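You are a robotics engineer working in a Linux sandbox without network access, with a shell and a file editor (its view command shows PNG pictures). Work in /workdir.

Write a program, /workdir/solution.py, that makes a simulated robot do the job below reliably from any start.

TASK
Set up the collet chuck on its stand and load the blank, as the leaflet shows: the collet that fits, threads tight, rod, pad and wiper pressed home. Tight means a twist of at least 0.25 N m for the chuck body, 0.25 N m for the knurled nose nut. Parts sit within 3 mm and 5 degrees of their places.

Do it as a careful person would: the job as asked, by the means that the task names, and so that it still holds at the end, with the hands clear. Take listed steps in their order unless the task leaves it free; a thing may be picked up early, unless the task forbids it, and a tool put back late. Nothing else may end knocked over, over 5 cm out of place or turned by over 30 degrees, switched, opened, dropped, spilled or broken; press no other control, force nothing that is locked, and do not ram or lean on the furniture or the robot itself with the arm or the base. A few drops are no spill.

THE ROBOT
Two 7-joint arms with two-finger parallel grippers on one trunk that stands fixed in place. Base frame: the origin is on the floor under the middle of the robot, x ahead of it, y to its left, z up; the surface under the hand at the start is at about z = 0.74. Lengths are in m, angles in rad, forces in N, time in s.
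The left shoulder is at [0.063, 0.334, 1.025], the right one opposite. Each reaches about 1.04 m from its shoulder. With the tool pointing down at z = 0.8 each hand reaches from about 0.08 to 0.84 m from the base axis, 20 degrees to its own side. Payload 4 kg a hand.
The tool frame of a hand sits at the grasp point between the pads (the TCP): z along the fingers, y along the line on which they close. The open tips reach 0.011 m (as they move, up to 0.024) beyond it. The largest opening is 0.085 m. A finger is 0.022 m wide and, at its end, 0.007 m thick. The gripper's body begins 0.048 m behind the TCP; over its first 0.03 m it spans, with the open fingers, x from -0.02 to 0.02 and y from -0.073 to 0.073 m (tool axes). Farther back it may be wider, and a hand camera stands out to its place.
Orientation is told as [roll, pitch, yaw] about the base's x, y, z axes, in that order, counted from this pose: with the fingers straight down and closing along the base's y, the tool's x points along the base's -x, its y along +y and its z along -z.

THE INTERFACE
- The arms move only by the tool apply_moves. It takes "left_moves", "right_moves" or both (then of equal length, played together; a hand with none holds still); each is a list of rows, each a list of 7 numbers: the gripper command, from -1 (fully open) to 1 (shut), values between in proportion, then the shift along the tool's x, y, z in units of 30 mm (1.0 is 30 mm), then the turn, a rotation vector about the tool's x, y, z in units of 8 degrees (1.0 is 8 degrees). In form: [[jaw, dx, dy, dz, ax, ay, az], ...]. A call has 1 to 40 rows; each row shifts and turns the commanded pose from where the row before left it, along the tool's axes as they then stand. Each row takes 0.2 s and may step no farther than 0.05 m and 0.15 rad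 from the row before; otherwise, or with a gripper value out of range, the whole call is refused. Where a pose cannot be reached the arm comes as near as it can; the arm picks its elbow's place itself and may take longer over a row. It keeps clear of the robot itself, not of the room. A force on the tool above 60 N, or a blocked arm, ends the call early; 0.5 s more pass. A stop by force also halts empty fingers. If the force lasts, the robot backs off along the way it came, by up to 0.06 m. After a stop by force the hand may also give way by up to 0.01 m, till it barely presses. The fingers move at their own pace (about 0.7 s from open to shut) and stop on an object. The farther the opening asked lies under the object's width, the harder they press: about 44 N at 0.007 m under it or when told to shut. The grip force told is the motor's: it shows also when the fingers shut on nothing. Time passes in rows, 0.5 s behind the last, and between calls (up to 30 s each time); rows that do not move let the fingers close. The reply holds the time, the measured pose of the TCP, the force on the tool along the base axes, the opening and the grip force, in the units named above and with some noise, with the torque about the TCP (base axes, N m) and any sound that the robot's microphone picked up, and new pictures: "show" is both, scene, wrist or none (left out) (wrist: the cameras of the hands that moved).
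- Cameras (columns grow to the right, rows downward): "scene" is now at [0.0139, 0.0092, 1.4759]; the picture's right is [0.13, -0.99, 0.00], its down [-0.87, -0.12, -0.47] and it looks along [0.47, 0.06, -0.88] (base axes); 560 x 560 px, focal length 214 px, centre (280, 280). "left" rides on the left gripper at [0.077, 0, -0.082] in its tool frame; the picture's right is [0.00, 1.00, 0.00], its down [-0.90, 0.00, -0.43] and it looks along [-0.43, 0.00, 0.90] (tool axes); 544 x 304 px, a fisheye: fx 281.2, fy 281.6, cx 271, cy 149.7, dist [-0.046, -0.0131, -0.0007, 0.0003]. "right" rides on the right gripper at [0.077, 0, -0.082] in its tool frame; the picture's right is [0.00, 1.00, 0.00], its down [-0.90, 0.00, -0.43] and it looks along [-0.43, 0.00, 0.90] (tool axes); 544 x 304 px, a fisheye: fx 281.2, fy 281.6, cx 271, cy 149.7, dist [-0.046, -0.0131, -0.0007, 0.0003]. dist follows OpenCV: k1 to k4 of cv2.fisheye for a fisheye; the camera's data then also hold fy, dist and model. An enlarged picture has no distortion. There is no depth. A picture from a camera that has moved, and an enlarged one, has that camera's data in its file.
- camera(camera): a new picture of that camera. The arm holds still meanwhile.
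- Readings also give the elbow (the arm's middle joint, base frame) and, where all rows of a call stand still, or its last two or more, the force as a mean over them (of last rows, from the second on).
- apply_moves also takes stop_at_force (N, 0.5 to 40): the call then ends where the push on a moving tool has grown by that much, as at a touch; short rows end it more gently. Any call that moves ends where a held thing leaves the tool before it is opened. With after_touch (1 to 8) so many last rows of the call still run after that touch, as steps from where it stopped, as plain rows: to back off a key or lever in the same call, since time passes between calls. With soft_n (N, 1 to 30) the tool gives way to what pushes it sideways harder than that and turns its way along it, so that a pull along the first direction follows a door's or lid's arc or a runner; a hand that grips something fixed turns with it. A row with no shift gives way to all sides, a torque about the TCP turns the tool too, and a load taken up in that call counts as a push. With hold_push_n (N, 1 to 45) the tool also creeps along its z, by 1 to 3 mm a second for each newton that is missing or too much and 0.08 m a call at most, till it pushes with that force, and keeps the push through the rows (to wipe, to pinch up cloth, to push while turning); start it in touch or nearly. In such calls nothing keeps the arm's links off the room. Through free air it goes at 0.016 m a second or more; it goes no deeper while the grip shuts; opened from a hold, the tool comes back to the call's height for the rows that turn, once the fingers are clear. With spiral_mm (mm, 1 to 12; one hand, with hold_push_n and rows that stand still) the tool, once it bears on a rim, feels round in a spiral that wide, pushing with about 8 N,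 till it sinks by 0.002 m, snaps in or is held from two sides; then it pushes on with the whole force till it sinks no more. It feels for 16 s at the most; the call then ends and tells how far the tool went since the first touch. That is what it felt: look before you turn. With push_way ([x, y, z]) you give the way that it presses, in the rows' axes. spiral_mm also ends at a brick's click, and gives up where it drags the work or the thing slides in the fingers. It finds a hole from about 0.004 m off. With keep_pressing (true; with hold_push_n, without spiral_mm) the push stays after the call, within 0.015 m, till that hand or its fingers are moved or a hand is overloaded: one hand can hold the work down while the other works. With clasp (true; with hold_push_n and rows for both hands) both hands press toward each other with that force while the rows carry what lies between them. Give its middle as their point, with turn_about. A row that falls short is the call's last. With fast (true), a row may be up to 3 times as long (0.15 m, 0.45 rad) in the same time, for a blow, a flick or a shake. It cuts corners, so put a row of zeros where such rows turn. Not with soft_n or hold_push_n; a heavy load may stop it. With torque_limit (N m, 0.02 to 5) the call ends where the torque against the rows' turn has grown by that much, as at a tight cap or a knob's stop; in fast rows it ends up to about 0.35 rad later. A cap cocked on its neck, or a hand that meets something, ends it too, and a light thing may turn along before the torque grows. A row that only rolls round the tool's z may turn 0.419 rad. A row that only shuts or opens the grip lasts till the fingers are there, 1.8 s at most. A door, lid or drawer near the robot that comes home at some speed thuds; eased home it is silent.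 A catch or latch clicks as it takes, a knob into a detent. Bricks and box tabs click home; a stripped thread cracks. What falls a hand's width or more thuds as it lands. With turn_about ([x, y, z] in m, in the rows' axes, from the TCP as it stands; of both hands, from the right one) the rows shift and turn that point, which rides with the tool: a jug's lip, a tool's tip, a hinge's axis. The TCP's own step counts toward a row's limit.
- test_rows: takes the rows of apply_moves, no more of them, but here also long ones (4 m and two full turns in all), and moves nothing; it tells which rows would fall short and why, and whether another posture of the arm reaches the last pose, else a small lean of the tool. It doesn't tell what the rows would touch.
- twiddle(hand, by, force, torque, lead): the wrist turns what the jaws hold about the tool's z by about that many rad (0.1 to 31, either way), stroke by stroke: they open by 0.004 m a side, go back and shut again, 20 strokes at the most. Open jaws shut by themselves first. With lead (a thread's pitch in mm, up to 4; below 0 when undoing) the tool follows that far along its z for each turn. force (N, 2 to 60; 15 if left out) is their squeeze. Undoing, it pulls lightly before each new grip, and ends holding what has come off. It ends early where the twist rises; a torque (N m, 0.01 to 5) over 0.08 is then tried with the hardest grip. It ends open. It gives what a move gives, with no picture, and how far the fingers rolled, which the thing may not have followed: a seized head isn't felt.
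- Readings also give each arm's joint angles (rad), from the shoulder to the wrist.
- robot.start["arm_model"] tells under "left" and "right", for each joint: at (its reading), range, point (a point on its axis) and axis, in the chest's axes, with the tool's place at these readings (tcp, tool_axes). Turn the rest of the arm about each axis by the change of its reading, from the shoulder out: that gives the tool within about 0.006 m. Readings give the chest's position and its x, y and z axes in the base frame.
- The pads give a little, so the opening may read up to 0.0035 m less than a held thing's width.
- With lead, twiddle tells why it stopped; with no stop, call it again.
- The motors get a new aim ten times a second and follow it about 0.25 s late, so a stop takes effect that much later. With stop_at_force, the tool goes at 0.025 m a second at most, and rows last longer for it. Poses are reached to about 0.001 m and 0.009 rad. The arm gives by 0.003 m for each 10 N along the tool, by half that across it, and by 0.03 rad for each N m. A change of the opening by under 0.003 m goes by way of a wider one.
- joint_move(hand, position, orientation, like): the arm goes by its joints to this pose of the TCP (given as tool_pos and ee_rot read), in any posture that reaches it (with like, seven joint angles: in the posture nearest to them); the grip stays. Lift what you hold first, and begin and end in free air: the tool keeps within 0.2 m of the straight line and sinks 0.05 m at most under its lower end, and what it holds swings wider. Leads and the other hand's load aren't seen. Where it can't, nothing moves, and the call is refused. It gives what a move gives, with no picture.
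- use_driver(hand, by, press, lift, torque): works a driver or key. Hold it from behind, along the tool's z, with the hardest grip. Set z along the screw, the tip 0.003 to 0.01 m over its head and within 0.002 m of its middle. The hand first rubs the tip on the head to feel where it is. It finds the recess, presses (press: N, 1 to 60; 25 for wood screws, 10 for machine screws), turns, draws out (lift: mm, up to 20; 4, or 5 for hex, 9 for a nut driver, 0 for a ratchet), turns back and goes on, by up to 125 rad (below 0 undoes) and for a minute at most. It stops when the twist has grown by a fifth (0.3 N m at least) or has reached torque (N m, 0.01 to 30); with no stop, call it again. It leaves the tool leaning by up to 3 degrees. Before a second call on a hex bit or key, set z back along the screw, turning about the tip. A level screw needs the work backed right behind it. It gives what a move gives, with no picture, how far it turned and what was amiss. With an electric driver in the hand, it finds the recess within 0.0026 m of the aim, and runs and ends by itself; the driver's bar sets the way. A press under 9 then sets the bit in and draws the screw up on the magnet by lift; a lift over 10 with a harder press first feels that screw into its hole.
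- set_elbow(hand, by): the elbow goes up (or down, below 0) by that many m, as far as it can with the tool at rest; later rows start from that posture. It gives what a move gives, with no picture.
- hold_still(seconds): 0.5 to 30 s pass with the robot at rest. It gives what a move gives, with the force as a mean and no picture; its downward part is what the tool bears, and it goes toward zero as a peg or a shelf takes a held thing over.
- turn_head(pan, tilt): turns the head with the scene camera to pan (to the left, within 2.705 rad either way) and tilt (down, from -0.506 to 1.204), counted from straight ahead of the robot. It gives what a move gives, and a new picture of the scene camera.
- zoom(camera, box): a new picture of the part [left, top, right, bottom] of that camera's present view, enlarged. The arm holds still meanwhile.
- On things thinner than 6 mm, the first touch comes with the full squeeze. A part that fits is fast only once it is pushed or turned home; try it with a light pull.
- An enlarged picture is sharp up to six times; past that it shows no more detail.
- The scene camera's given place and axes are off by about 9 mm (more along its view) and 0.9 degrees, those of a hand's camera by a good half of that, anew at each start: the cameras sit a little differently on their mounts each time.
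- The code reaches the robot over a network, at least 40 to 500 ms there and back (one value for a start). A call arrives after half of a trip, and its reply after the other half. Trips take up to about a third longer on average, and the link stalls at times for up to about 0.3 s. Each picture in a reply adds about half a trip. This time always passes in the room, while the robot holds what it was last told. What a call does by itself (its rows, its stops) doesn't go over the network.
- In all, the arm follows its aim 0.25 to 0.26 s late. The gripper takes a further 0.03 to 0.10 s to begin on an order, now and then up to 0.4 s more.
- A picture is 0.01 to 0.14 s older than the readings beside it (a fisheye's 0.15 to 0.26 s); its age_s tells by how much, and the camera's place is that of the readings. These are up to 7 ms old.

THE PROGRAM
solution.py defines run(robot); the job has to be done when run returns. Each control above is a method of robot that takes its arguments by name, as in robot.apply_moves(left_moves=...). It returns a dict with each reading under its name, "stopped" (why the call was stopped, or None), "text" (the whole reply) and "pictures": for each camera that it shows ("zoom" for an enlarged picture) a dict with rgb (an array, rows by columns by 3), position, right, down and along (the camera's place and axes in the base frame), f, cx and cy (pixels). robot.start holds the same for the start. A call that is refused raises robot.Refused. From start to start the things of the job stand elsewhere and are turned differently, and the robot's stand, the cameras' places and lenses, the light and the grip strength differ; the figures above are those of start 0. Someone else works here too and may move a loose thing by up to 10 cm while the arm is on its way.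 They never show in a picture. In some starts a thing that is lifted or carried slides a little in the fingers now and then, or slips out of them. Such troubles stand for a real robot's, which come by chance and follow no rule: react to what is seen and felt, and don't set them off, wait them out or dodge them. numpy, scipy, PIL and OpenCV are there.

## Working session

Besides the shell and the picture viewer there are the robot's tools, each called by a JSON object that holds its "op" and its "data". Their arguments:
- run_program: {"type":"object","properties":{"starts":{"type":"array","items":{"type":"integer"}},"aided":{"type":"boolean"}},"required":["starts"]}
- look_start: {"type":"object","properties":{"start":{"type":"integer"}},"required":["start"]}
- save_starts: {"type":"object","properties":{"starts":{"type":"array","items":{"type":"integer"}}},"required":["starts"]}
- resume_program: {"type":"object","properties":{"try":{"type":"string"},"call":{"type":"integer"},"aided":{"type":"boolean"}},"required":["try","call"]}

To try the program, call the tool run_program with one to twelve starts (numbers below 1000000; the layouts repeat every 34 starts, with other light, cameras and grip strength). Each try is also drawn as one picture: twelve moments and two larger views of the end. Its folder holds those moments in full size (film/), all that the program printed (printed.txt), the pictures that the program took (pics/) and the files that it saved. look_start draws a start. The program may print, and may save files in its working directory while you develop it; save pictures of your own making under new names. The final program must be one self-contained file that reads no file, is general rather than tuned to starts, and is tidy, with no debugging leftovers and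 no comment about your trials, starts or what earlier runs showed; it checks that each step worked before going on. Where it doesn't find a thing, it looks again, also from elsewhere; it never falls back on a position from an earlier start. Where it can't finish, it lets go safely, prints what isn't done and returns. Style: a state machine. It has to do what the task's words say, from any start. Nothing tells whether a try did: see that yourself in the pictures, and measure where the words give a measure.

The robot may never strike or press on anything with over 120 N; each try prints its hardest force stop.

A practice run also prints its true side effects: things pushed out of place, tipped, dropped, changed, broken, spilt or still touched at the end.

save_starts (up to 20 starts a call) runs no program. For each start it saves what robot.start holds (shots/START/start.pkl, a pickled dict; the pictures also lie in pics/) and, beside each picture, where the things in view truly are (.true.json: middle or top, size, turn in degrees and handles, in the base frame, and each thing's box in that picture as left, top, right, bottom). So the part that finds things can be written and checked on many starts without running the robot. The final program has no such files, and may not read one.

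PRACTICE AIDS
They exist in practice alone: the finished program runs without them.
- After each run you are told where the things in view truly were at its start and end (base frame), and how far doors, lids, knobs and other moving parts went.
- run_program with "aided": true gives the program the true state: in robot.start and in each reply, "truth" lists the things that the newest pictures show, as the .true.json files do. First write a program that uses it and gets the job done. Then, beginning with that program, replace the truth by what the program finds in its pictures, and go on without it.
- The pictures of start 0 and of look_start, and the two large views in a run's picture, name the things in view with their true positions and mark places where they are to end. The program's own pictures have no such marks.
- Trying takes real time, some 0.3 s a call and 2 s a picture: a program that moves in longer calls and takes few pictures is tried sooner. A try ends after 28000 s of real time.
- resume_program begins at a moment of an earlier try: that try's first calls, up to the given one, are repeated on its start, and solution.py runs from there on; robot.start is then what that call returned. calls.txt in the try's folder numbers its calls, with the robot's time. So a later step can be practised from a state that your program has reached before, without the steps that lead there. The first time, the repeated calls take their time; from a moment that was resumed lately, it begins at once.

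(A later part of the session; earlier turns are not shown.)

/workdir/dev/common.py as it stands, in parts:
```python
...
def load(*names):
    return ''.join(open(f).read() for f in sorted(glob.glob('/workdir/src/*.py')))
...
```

```bash
cd /workdir && cat src/30_view.py src/50_arm.py
```

```text
# ---------------------------------------------------------------- pictures

# Mean and spread of log brightness, log red/green and log blue/green, counted from the bench's.
FINISHES = {
    "bench": ((0.0, 0.0, 0.0), (0.25, 0.05, 0.05)),
}


class View:
    """An enlarged picture and its camera. mount_error is a shift and a turn in the camera's axes."""

    def __init__(self, picture, mount_error=np.zeros(6)):
        self.given_eye = np.array(picture["position"], float)
        self.given_axes = Rotation.from_matrix(
            np.transpose([picture["right"], picture["down"], picture["along"]])).as_matrix()
        self.focal, self.centre = picture["f"], np.array([picture["cx"], picture["cy"]])
        self.size = np.array(picture["rgb"].shape[1::-1])
        self.correct(mount_error)
        self.log = cv2.GaussianBlur(np.log(np.float32(picture["rgb"]) + 20), (0, 0), 1.0)
        smooth = cv2.GaussianBlur(np.float32(picture["rgb"]), (0, 0), 1.0)
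        self.slopes = [cv2.Scharr(smooth, -1, *order) / 32 for order in ((1, 0), (0, 1))]
        self.grain = self._edge_field()
        self._likeness = None

    def correct(self, mount_error):
        self.eye = self.given_eye + self.given_axes @ mount_error[:3]
        self.axes = self.given_axes @ rot(mount_error[3:])

    def _edge_field(self):
        """The edge direction at each pixel as a doubled angle, of length 1 where the edge is clear."""
        dx, dy = (cv2.Scharr(self.log, -1, *order) / 32 for order in ((1, 0), (0, 1)))
        xx, yy, xy = (dx * dx).sum(2), (dy * dy).sum(2), (dx * dy).sum(2)
        noise = max(0.015 ** 2, 5 * float(np.percentile(xx + yy, 35)))
        return (xx - yy + 2j * xy) / (xx + yy + noise)

    @property
    def tint(self):
        """Each pixel's brightness and colour, counted from those of the bench around it."""
        red, green, blue = np.moveaxis(self.log, 2, 0)
        tint = np.dstack([self.log.mean(axis=2), red - green, blue - green])
        small = tint[::8, ::8]
        bench = (small[..., 1] < -0.05) & (small[..., 2] < -0.03) & (small[..., 1] + small[..., 2] < -0.22)
        if bench.sum() < 20:
            return tint - np.float32([np.median(small[..., 0]), -0.22, -0.22])
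        usual = np.median(small[bench], axis=0)
        weight = np.float32((np.abs(small - usual) < [0.5, 0.1, 0.1]).all(axis=2))
        around = ((cv2.GaussianBlur(small * weight[..., None], (0, 0), 7) + 0.02 * usual)
                  / (cv2.GaussianBlur(weight, (0, 0), 7)[..., None] + 0.02))
        return tint - cv2.resize(around, tint.shape[1::-1])

    def project(self, points):
        seen = (points - self.eye) @ self.axes
        return seen[..., :2] / seen[..., 2:] * self.focal + self.centre

    def shows(self, pixels, margin=2):
        return ((pixels >= margin) & (pixels < self.size - margin)).all(axis=-1)

    def sample(self, image, points, shifts):
        """The image's values at the points under each of the shifts; 0 outside of it."""
        seen = np.float32((points - self.eye) @ self.axes).T[:, None] + np.float32(shifts @ self.axes).T[:, :, None]
        column, row = (np.rint(seen[i] / seen[2] * self.focal + self.centre[i]).astype(np.int32) for i in (0, 1))
        inside = (column >= 0) & (column < self.size[0]) & (row >= 0) & (row < self.size[1])
        return image.ravel()[(row * self.size[0] + column) * inside] * inside

    def pixel_size(self, point):
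        return length(point - self.eye) / self.focal

    def in_sight(self, points, outward, things):
        lifted = points + 0.25 * MM * outward
        return ~np.any([solid.hides(pose, lifted, self.eye) for solid, pose in things], axis=0)

    def faces(self, solid, pose, others=()):
        """For each finish, the points in sight and their shares of its area in the picture."""
        faces = {}
        for finish, (points, normals) in solid.faces.items():
            points, normals = pose.place(points), normals @ pose.frame.T
            facing = (normals * unit(self.eye - points)).sum(axis=1)
            seen = (facing > 0.25) & self.in_sight(points, normals, [(solid, pose), *others])
            if seen.sum() > 5:
                faces[finish] = points[seen], facing[seen] / facing[seen].sum()
        return faces

    def edges(self, solid, pose, others=()):
        """The edge points in sight and the edges' normals in the picture."""
        frame = pose.frame
        points, outward, tangents = np.concatenate(
            [solid.rims, solid.contours((self.eye - pose.foot) @ frame)], axis=1) @ frame.T
        points = points + pose.foot
        seen = self.in_sight(points, outward, [(solid, pose), *others])
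        along = self.project(points[seen] + 0.1 * MM * tangents[seen]) - self.project(points[seen])
        return points[seen], unit(along[:, ::-1] * [1, -1])


# ---------------------------------------------------------------- the robot

class Trouble(Exception):
    """A step did not go as it should."""


class Link:
    """The robot, with its latest readings and the sounds heard since they were cleared."""

    def __init__(self, robot):
        self.robot = robot
        self.readings = robot.start
        self.sounds = ""

    def call(self, control, **arguments):
        try:
            reply = getattr(self.robot, control)(**arguments)
        except self.robot.Refused as refusal:
            raise Trouble(f"{control} was refused: {refusal}") from refusal
        if "left_tool_pos" in reply:
            self.readings = reply
        self.sounds += "".join(line for line in reply["text"].splitlines() if "heard" in line)
        return reply


class Arm:
    """One arm with its gripper and its hand camera."""

    MAX_OPENING = 85 * MM
    WRIST_TO_TCP = 0.3095
    WRIST_RANGE = (0.27, 0.725)
    ROW_SHIFT, ROW_TURN = 30 * MM, np.radians(8)

    def __init__(self, link, side):
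        self.link, self.side = link, side
        self.sign = 1 if side == "left" else -1
        start = link.robot.start
        self.shoulder = (np.array(start["chest position"])
                         + np.array(start["arm_model"][side]["point"][1]) @ np.array(start["chest axes"]))
        self.jaw = -1.0

    def read(self, name):
        return self.link.readings[f"{self.side}_{name}"]

    @property
    def position(self):
        return np.array(self.read("tool_pos"))

    @property
    def axes(self):
        return Rotation.from_euler("xyz", self.read("ee_rot")).as_matrix() @ TOOL_DOWN

    def bearing(self, point):
        return np.arctan2(point[1] - self.shoulder[1], point[0] - self.shoulder[0])

    def yaw_for(self, point, spin):
        """Spin is the wrist's roll, clockwise from above; it has its stops near 0 and 2 pi."""
        return self.bearing(point) - spin

    def spin_at(self, position, axes):
        return (self.bearing(position) - split_axes(axes)[0]) % (2 * np.pi)

    @property
    def spin(self):
        by_joint = np.pi + self.sign * self.read("joint angles")[6]
        spin = self.spin_at(self.position, self.axes)
        return spin + 2 * np.pi * round((by_joint - spin) / (2 * np.pi))

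    def reaches(self, position, axes):
        wrist = position - self.WRIST_TO_TCP * axes[:, 2]
        return self.WRIST_RANGE[0] < length(wrist - self.shoulder) < self.WRIST_RANGE[1]

    def row(self, shift=(0, 0, 0), turn=(0, 0, 0)):
        return [float(v) for v in (self.jaw, *np.divide(shift, self.ROW_SHIFT), *np.divide(turn, self.ROW_TURN))]

    def rows_to(self, position, axes, step):
        """Rows along a straight line that roll the wrist the way round that is free of its stops."""
        start, current = self.position, self.axes
        yaw, tilt = split_axes(current)
        end_tilt = split_axes(axes)[1]
        turn = self.yaw_for(position, self.spin_at(position, axes)) - self.yaw_for(start, self.spin)
        if abs(abs(turn) - 2 * np.pi) < 0.05:
            turn -= np.sign(turn) * 2 * np.pi
        count = int(max(length(position - start) / step, (abs(turn) + length(end_tilt - tilt)) / 0.145)) + 1
        rows = []
        for share in np.arange(1, count + 1) / count:
            following = rot(tilt + share * (end_tilt - tilt)) @ tool_axes(yaw + share * turn)
            rows.append(self.row((position - start) @ current / count,
                                 Rotation.from_matrix(current.T @ following).as_rotvec()))
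            current = following
        return rows

    def play(self, rows, **options):
        """Plays the rows; returns why they were stopped, or None."""
        for first in range(0, len(rows), 40):
            reply = self.link.call("apply_moves", **{f"{self.side}_moves": rows[first:first + 40]}, **options)
            if reply["stopped"]:
                return reply["stopped"]
        return None

    def set_opening(self, opening):
        """The fingers go to this opening during the next move."""
        self.jaw = float(np.clip(1 - 2 * opening / self.MAX_OPENING, -1, 1))

    def move(self, position, axes=None, step=45 * MM):
        return self.play(self.rows_to(position, self.axes if axes is None else axes, step) + [self.row()])
```

```bash
cd /workdir && cat dev/common.py dev/t1.py dev/d1.py dev/show.py; ls dev runs
```

```text
import pickle,glob,sys,time
def load(*names):
    return ''.join(open(f).read() for f in sorted(glob.glob('/workdir/src/*.py')))
exec(load())
np.set_printoptions(suppress=True,linewidth=200,precision=2)
BY={s.name:s for s in LOOSE}; BY['slim sleeve blank']=BLANK; del BY['sleeve blank']; BY['stand']=STAND
def true_pose(T,n):
    if n=='stand': return Pose.upright(np.array(T['stop rod holder']['centre'])+[.035,-.17,0])
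    return Pose.upright(T[n]['centre'])
def tile(ims,cols,S,out='/workdir/pics/m1.png'):
    ims=[cv2.resize(i,(S,S),interpolation=cv2.INTER_AREA) for i in ims]; ims+=[ims[0]*0]*(-len(ims)%cols)
    cv2.imwrite(out,np.vstack([np.hstack(ims[i:i+cols]) for i in range(0,len(ims),cols)])[...,::-1])
exec(open('dev/common.py').read())
from collections import defaultdict
D=defaultdict(list)
for s in range(1,13):
    L=pickle.load(open(f'runs/008_start{s}/log.pkl','rb'))
    for l in L:
        if l['tag']=='scene': continue
        v=View(l['pic']); tint=v.tint
        for n in (BY if l['tag']=='tile' else [l['tag']]):
            so=BY[n]; p=true_pose(l['truth'],n)
            if not v.shows(v.project(p.along(so.height/2)),50): continue
            g=np.arange(-.024,.024,.0007) if l['tag']=='tile' else np.arange(-.012,.012,.0004)
            sh=np.array([(a,b,0) for a in g for b in g]); P,N=v.edges(so,p)
            sc=(v.sample(v.grain,P,sh)*np.conj((N[:,0]+1j*N[:,1])**2)).real.mean(1); p=p.shifted(sh[sc.argmax()])
            k='T' if l['tag']=='tile' else 'H'
            D[('edge',n,k)].append([[sc.max()]*3])
            for f,(P,w) in v.faces(so,p).items():
                u=np.rint(v.project(P)).astype(int);u=u[v.shows(u)];D[(f,n,k)].append(tint[u[:,1],u[:,0]])
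        D[('bench','','TH')].append(tint[::20,::20].reshape(-1,3))
for k in sorted(D):
    a=np.concatenate(D[k]); q=np.percentile(a,[10,50,90],axis=0).T
    if k[0]=='edge': print(k[1][-12:],k[2],a.min().round(2),q[0,1].round(2),end='; ')
    else: print(k[0],k[1][-12:],k[2],*q)
import pickle
LOG=[]
def run(robot):
    link=Link(robot); arms={s:Arm(link,s) for s in('left','right')}
    T={t['name']:t for t in robot.start['truth']}
    def keep(r,tag,a=None):
        for t in r.get('truth') or []: T[t['name']]=t
        for k,p in r['pictures'].items():
            LOG.append(dict(tag=tag,pic=p,hand=a and a.side,pose=a and (a.position,a.axes),truth=dict(T)))
    def park(a):
        p=np.array([.33,a.sign*.58,1.02]); sp=1.0 if a.spin<np.pi else 5.3
        a.move(at_height(a.position,max(.97,a.position[2]))) if a.position[2]<.95 else None
        a.move(p,tool_axes(a.yaw_for(p,sp))); print('park',a.side,a.read('joint angles'),a.read('elbow'))
    def zoom(a,X,rad,tag):
        p,R=a.position,a.axes; q=np.radians(25.46)
        c=p+R@[.077,0,-.082];C=R@np.array([[0,1,0],[-np.cos(q),0,-np.sin(q)],[-np.sin(q),0,np.cos(q)]]).T
        v=(X-c)@C; rr=np.hypot(*v[:2])+1e-9; th=np.arctan2(rr,v[2]); u=np.array([271,149.7])+281*th*(1-.046*th*th)*v[:2]/rr
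        k=min(150,281*rad/length(v)); u=np.clip(u,k,[544-k,304-k])
        keep(link.call('zoom',camera=a.side,box=[int(x) for x in(*(u-k),*(u+k))]),tag,a)
    def view(a,X,spin,d,rad,tag,back=0.,lean0=0):
        yaw=a.yaw_for(X,spin); b=a.bearing(X); ax=np.array([np.sin(b),-np.cos(b),0])
        for lean in np.arange(lean0,1,.03):
            R=rot(ax*lean)@tool_axes(yaw); p=X-R@[back,0,d]
            if a.reaches(p,R): break
        a.move(p,R); print(tag,a.side,round(lean,2),((a.position-p)*1000).round(1),a.read('joint angles'),a.read('elbow'),link.readings['time'])
        zoom(a,X,rad,tag)
    try:
        for a in arms.values(): park(a)
        r=link.call('turn_head',pan=0.,tilt=.9); keep(r,'scene'); P=r['pictures']['scene']
        C=np.array([P['right'],P['down'],P['along']]).T
        S=np.array(T['stop rod holder']['centre'])+[.035,-.17,0]
        for x in (.45,.76):
            for y in (-.36,0,.36):
                v=(np.array([x+S[0]-.6,y+S[1],.76])-P['position'])@C; u=v[:2]/v[2]*P['f']+280; k=P['f']*.22/v[2]
                keep(link.call('zoom',camera='scene',box=[int(x) for x in(*(u-k),*(u+k))]),'tile')
        for a in arms.values():
            flip=lambda s: s if a.spin<np.pi else 2*np.pi-s
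            sp=[flip(s) for s in (.7,1.6,2.5,1.2)]
            X=at_height(S,.79)
            view(a,X,sp[0],.17,.09,'stand',-.02); view(a,X,sp[1],.08,.07,'stand'); view(a,X,sp[2],.08,.07,'stand'); view(a,X,sp[0],.09,.07,'stand',0,.3)
            for n,t in sorted(T.items(),key=lambda q:a.sign*q[1]['centre'][1]):
                if 'carton' in n or 'leaflet' in n or 'holder' in n or abs(t['centre'][1]-S[1])>.55: continue
                if a.sign*(t['centre'][1]-S[1]/2)<0: continue
                X=np.array(t['centre']); view(a,X,sp[3],.885-X[2],.06,n,-.015)
            park(a)
    finally: pickle.dump(LOG,open('log.pkl','wb'))
import sys,pickle
from PIL import Image, ImageDraw
L=pickle.load(open(sys.argv[1]+'/log.pkl','rb'))
idx=eval(sys.argv[2]); cols=int(sys.argv[3]); S=int(sys.argv[4])
idx=[i for i in idx if i<len(L)]
M=Image.new('RGB',(S*cols,S*((len(idx)+cols-1)//cols)))
for k,i in enumerate(idx):
    im=Image.fromarray(L[i]['pic']['rgb']); sh=im.size; q=S/max(sh); im=im.resize((int(sh[0]*q),int(sh[1]*q)),Image.LANCZOS)
    ImageDraw.Draw(im).text((2,2),f"{i} {L[i]['tag']} {sh}",fill=(255,0,255)); M.paste(im,(k%cols*S,k//cols*S))
M.save(sys.argv[5] if len(sys.argv)>5 else 'pics/m1.png'); print(len(L))
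dev:
c0.py
c1.py
c2.py
cal0.pkl
common.py
d1.py
e1.py
e2.py
e3.py
e4.py
geo0.py
lib0.py
show.py
t1.py

runs:
001_start0
003_start0
004_start0
005_start0
006_start0
007_start0
008_start1
008_start10
008_start11
008_start12
008_start2
008_start3
008_start4
008_start5
008_start6
008_start7
008_start8
008_start9
```

```bash
cd /workdir && python3 dev/show.py runs/008_start3 "range(0,25)" 5 320 && python3 -c "
import pickle
L=pickle.load(open('runs/008_start3/log.pkl','rb'))
for n,t in L[-1]['truth'].items(): print(n,t['centre'],t['size'],t.get('yaw'))
"; cat dev/lib0.py | head -120
```

```text
25
blue spacer ring [0.441, 0.039, 0.745] [0.056, 0.056, 0.01] -104.0
red band collet [0.714, -0.072, 0.761] [0.043, 0.043, 0.041] -3.0
slim sleeve blank [0.755, -0.33, 0.775] [0.025, 0.025, 0.07] -42.0
bronze thrust ring [0.579, 0.103, 0.744] [0.043, 0.043, 0.009] 177.0
stop rod [0.627, 0.171, 0.762] [0.022, 0.022, 0.044] -65.0
brass stop pad [0.726, -0.003, 0.747] [0.021, 0.021, 0.014] 77.0
chuck body [0.483, 0.246, 0.771] [0.054, 0.054, 0.062] -179.0
knurled nose nut [0.444, -0.054, 0.758] [0.058, 0.058, 0.035] 174.0
orange wiper ring [0.485, -0.3, 0.747] [0.042, 0.042, 0.014] 70.0
stop rod holder [0.56, 0.18, 0.749] [0.05, 0.05, 0.018] -90.0
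green band collet [0.56, -0.16, 0.761] [0.043, 0.043, 0.041] -90.0
chuck leaflet [0.866, 0.012, 0.873] [0.42, 0.193, 0.265] -90.0
stores carton [0.95, -0.473, 0.775] [0.121, 0.15, 0.07] -91.0
import numpy as np, pickle, time
from scipy.spatial.transform import Rotation as Rot
R0=np.diag([-1.,1.,-1.])
def down(yaw=0.,pitch=0.,roll=0.):
    return Rot.from_euler('xyz',[roll,pitch,yaw]).as_matrix()@R0
LOG=[]
class Bot:
    def __init__(s,robot):
        s.r=robot; s.last=robot.start; s.jaw={'left':-1.,'right':-1.}; s.truth={}; s.n=0
        s.note(robot.start); s.n=0
    def note(s,r):
        s.n+=1
        if 'left_tool_pos' in r: s.last=r
        for t in r.get('truth') or []: s.truth[t['name']]=t
        return r
    def pose(s,h):
        return np.array(s.last[h+'_tool_pos']), Rot.from_euler('xyz',s.last[h+'_ee_rot']).as_matrix()@R0
    def rep(s,h,tag=''):
        r=s.last
        extra=[l for l in r['text'].split('\n') if not l.startswith(("left_","right_","chest","head","time")) and "joints allow" not in l]
        print(f"#{s.n} {tag} t={r['time']} p={r[h+'_tool_pos']} r={r[h+'_ee_rot']} F={r[h+'_contact_force']} M={r[h+'_moment']} w={r[h+'_width']} g={r[h+'_finger_force']}".replace(', ',','),*[e[:330] for e in extra])
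    def rows(s,h,rows,**kw):
        return s.note(s.r.apply_moves(**{h+'_moves':[[float(x) for x in r] for r in rows]},**kw))
    def go(s,h,p,R=None,jaw=None,step=.04,still=0,**kw):
        p0,Ra=s.pose(h); p=np.array(p,float)
        if R is None: R=Ra
        if jaw is not None: s.jaw[h]=jaw
        rv=Rot.from_matrix(Ra.T@R).as_rotvec()
        n=max(1,int(np.ceil(max(np.linalg.norm(p-p0)/step,np.linalg.norm(rv)/.14))))
        rows=[];Rc=Ra
        for i in range(n):
            rows.append([s.jaw[h],*(Rc.T@(p-p0)/n/.03),*(rv/n/np.radians(8))])
            Rc=Rc@Rot.from_rotvec(rv/n).as_matrix()
        rows+=[[s.jaw[h],0,0,0,0,0,0]]*still
        for i in range(0,len(rows),40):
            r=s.rows(h,rows[i:i+40],**kw)
            if r['stopped']: break
        return r
    def grip(s,h,jaw):
        s.jaw[h]=jaw
        return s.rows(h,[[jaw,0,0,0,0,0,0]])
    def cam(s,h):
        p,R=s.pose(h)
        a=np.radians(25.46)
        return p+R@[.077,0,-.082], R@np.array([[0,1,0],[-np.cos(a),0,-np.sin(a)],[-np.sin(a),0,np.cos(a)]]).T
    def pix(s,h,X):
        c,C=s.cam(h); v=C.T@(np.array(X)-c); rr=np.hypot(v[0],v[1])+1e-12; th=np.arctan2(rr,v[2])
        td=th*(1-.046*th**2-.0131*th**4-.0007*th**6+.0003*th**8)
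        return np.array([271+281.2*td*v[0]/rr,149.7+281.6*td*v[1]/rr]),np.linalg.norm(v)
    def zoom(s,h,X,rad,tag=''):
        (u,v),d=s.pix(h,X); k=min(150,max(25,281*rad/d))
        u=np.clip(u,k,544-k);v=np.clip(v,k,304-k)
        r=s.note(s.r.zoom(camera=h,box=[int(u-k),int(v-k),int(u+k),int(v+k)]))
        z=r['pictures']['zoom']; LOG.append(dict(tag=tag,hand=h,pic=z,pose=s.pose(h),truth=dict(s.truth),text=r['text'],keys=list(r),box=[int(u-k),int(v-k),int(u+k),int(v+k)],w=s.last[h+'_width'],n=s.n))
        return z
def jaw_for(w): return 1-2*w/.085
def dump(): pickle.dump(LOG,open('log.pkl','wb'))
def tip(w): return .0245-.05715*(1-np.sqrt(1-((w/2-.0052)/.05715)**2))
def tr(b,n):
    t=b.truth[n]; print('    truth',n,t['centre'],'tilt',t['tilt'],'yaw',t['yaw'],t['foot_top_z'])
def fine(b,h,p,R,n=2):
    for i in range(n): b.go(h,p,R,still=1)
def pick(b,h,n,dia,tipz,R,openw=None,under=None):
    X=np.array(b.truth[n]['centre']); z=.74+tipz+tip(dia)
    b.go(h,[*b.pose(h)[0][:2],max(.93,b.pose(h)[0][2])])
    b.go(h,[*X[:2],.93],R,jaw=jaw_for(openw or min(.085,dia+.02)))
    b.go(h,[*X[:2],z+.03],R); fine(b,h,[*X[:2],z],R); b.rep(h,'at '+n)
    b.grip(h,1 if under is None else jaw_for(dia-under)); b.rep(h,'grip')
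    b.go(h,[*X[:2],z+.03],R,still=2); b.rep(h,'lift')
    b.zoom(h,b.pose(h)[0]-[0,0,.02],.05,'held '+n); tr(b,n)
    return z-.74
def release(b,h,dia,n):
    b.grip(h,jaw_for(min(.085,dia+.02))); p,R=b.pose(h); b.go(h,p+[0,0,.04],still=2); b.zoom(h,p-[0,0,.02],.05,'placed '+n); tr(b,n)
```

View /workdir/pics/m1.png

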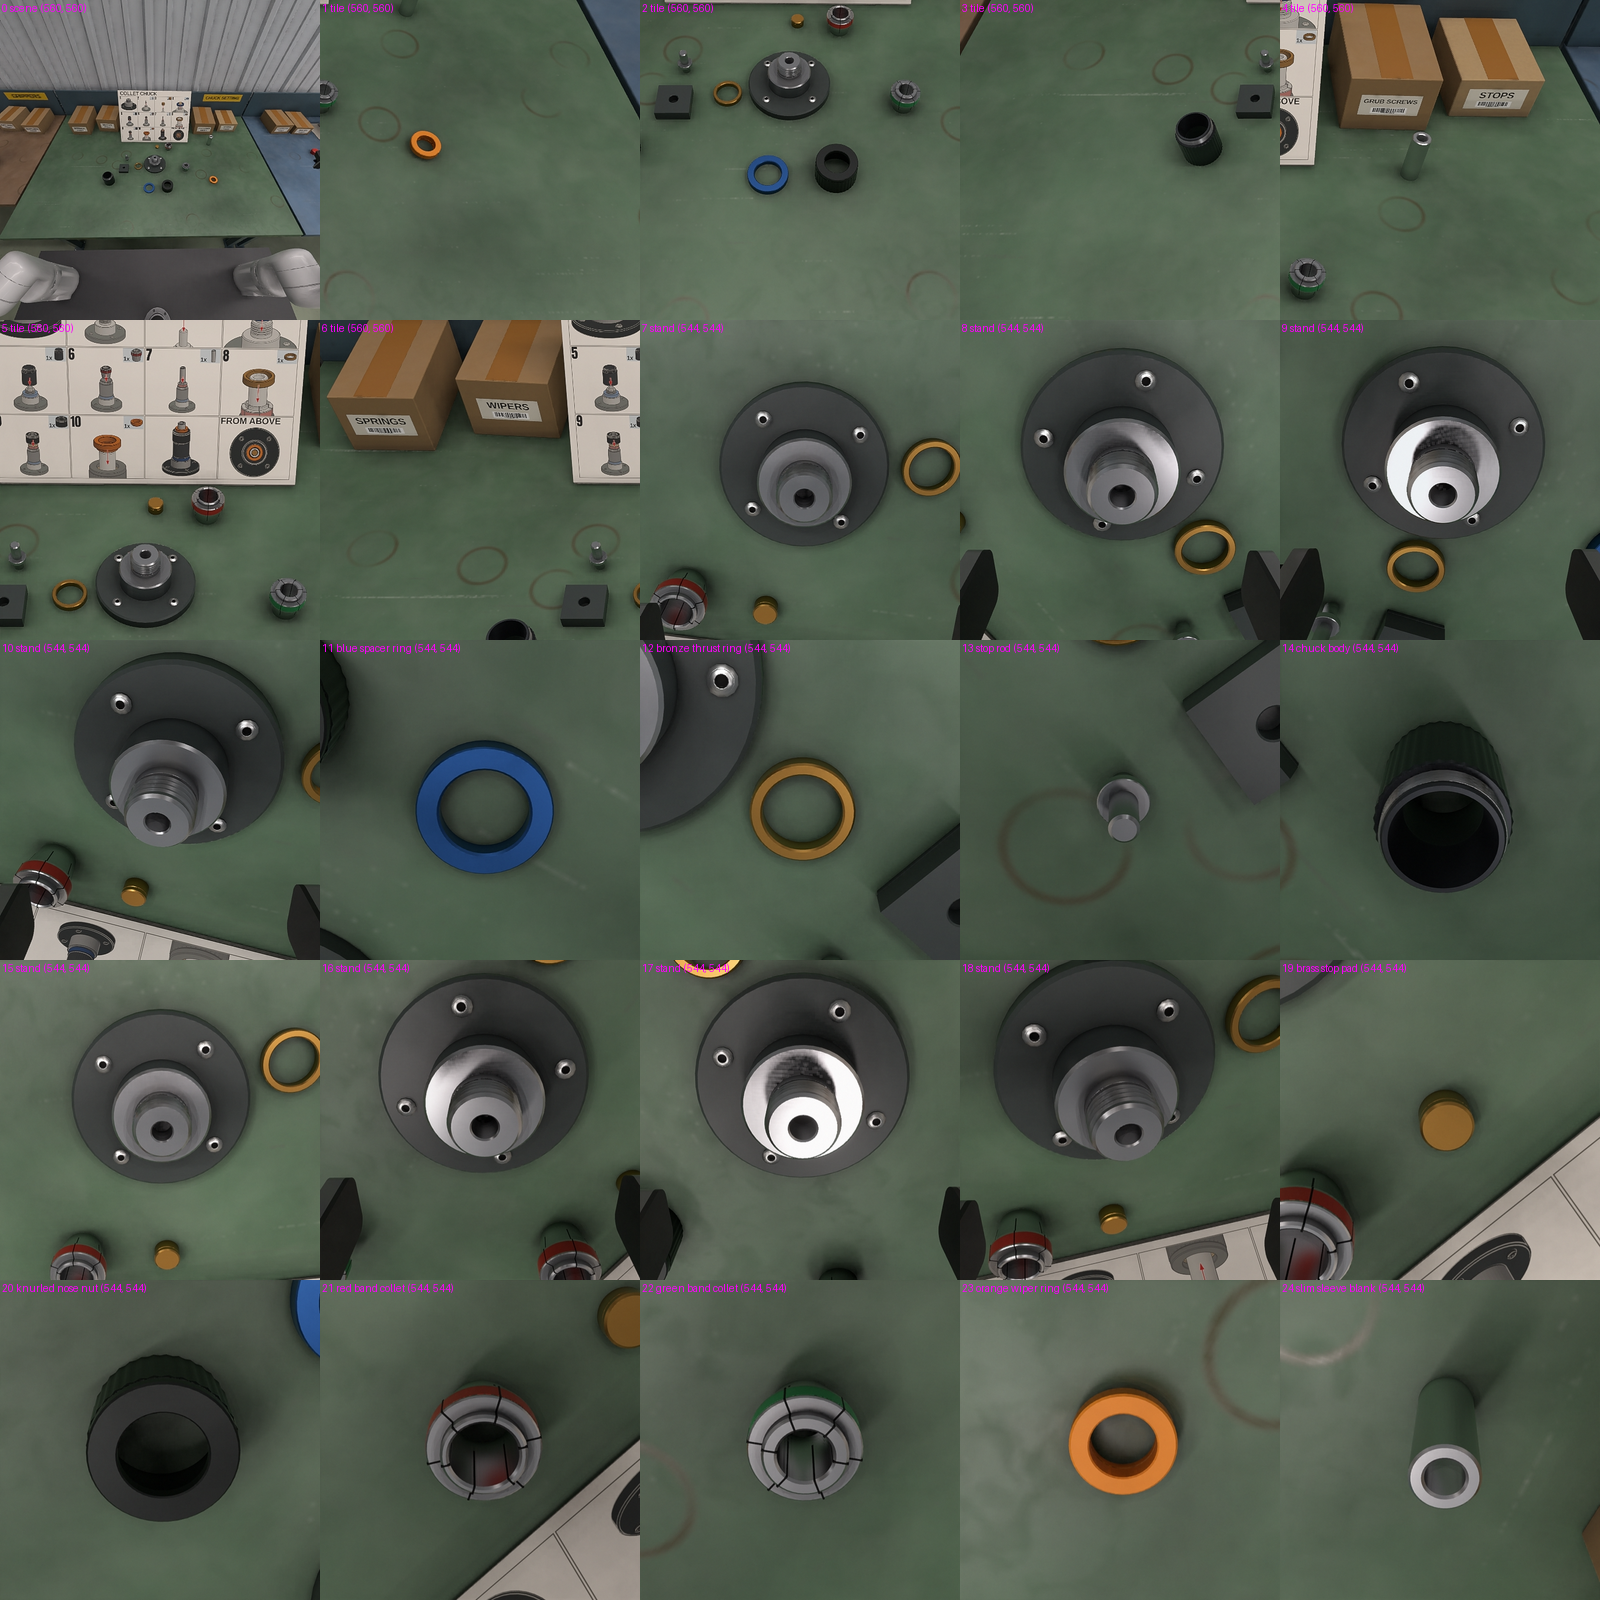

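```bash
cd /workdir && cat dev/geo0.py | head -70; python3 - <<'E'
import json,glob,numpy as np
for s in range(14):
    f=glob.glob(f'shots/{s}/pics/*scene*.true.json')[0]; T=json.load(open(f)); T=T if isinstance(T,list) else T.get('things',T)
    T={t['name']:t for t in T}
    if 'stop rod holder' in T: S=np.array(T['stop rod holder']['centre'])+[.035,-.17,0]
    else: S=np.array(T['green band collet']['centre'])+[.035,.17,0]
    print(s,S[:2].round(3),[round(np.hypot(S[0]-.063,S[1]-k*.334),3) for k in(1,-1)])
E
```

```text
import numpy as np, cv2, pickle
from scipy.spatial.transform import Rotation as Rot
from scipy.optimize import least_squares
from scipy.ndimage import map_coordinates
def camof(p,c):
    C=np.array([p['right'],p['down'],p['along']]).T
    u,_,vt=np.linalg.svd(C);C=u@vt
    return p['position']+C@c[:3], C@Rot.from_rotvec(c[3:6]).as_matrix()
def proj(p,c,X):
    o,C=camof(p,c); v=(X-o)@C
    return v[...,:2]/v[...,2:]*p['f']*(1+(c[6] if len(c)>6 else 0))+[p['cx'],p['cy']]
def back(p,c,uv,z):
    o,C=camof(p,c); d=C@np.array([(uv[0]-p['cx'])/p['f'],(uv[1]-p['cy'])/p['f'],1]); return o+d*(z-o[2])/d[2]
def circ(xy,r,z,n=120):
    a=np.arange(n)*2*np.pi/n
    return np.c_[xy[0]+r*np.cos(a),xy[1]+r*np.sin(a),np.full(n,z)]
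0 [0.595 0.16 ] [np.float64(0.56), np.float64(0.726)]
1 [0.595 0.16 ] [np.float64(0.56), np.float64(0.726)]
2 [0.695 0.11 ] [np.float64(0.671), np.float64(0.772)]
3 [0.595 0.01 ] [np.float64(0.623), np.float64(0.634)]
4 [0.595 0.06 ] [np.float64(0.598), np.float64(0.662)]
5 [ 0.595 -0.09 ] [np.float64(0.68), np.float64(0.585)]
6 [ 0.645 -0.04 ] [np.float64(0.692), np.float64(0.652)]
7 [0.645 0.06 ] [np.float64(0.643), np.float64(0.703)]
8 [ 0.645 -0.04 ] [np.float64(0.692), np.float64(0.652)]
9 [0.595 0.01 ] [np.float64(0.623), np.float64(0.634)]
10 [ 0.595 -0.04 ] [np.float64(0.65), np.float64(0.608)]
11 [0.595 0.01 ] [np.float64(0.623), np.float64(0.634)]
12 [0.595 0.01 ] [np.float64(0.623), np.float64(0.634)]
13 [ 0.645 -0.04 ] [np.float64(0.692), np.float64(0.652)]
```

```bash
cd /workdir && python3 dev/show.py runs/004_start0 "range(0,40)" 6 260 pics/m2.png; python3 dev/show.py runs/005_start0 "range(0,40)" 6 260 pics/m3.png;python3 dev/show.py runs/007_start0 "range(0,40)" 6 260 pics/m4.png; python3 -c "
from PIL import Image
I=[Image.open(f'pics/m{k}.png') for k in (2,3,4)]
M=Image.new('RGB',(I[0].width,sum(i.height for i in I)));y=0
for i in I: M.paste(i,(0,y));y+=i.height
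M.save('pics/m1.png')"
```

```text
12
10
22
```

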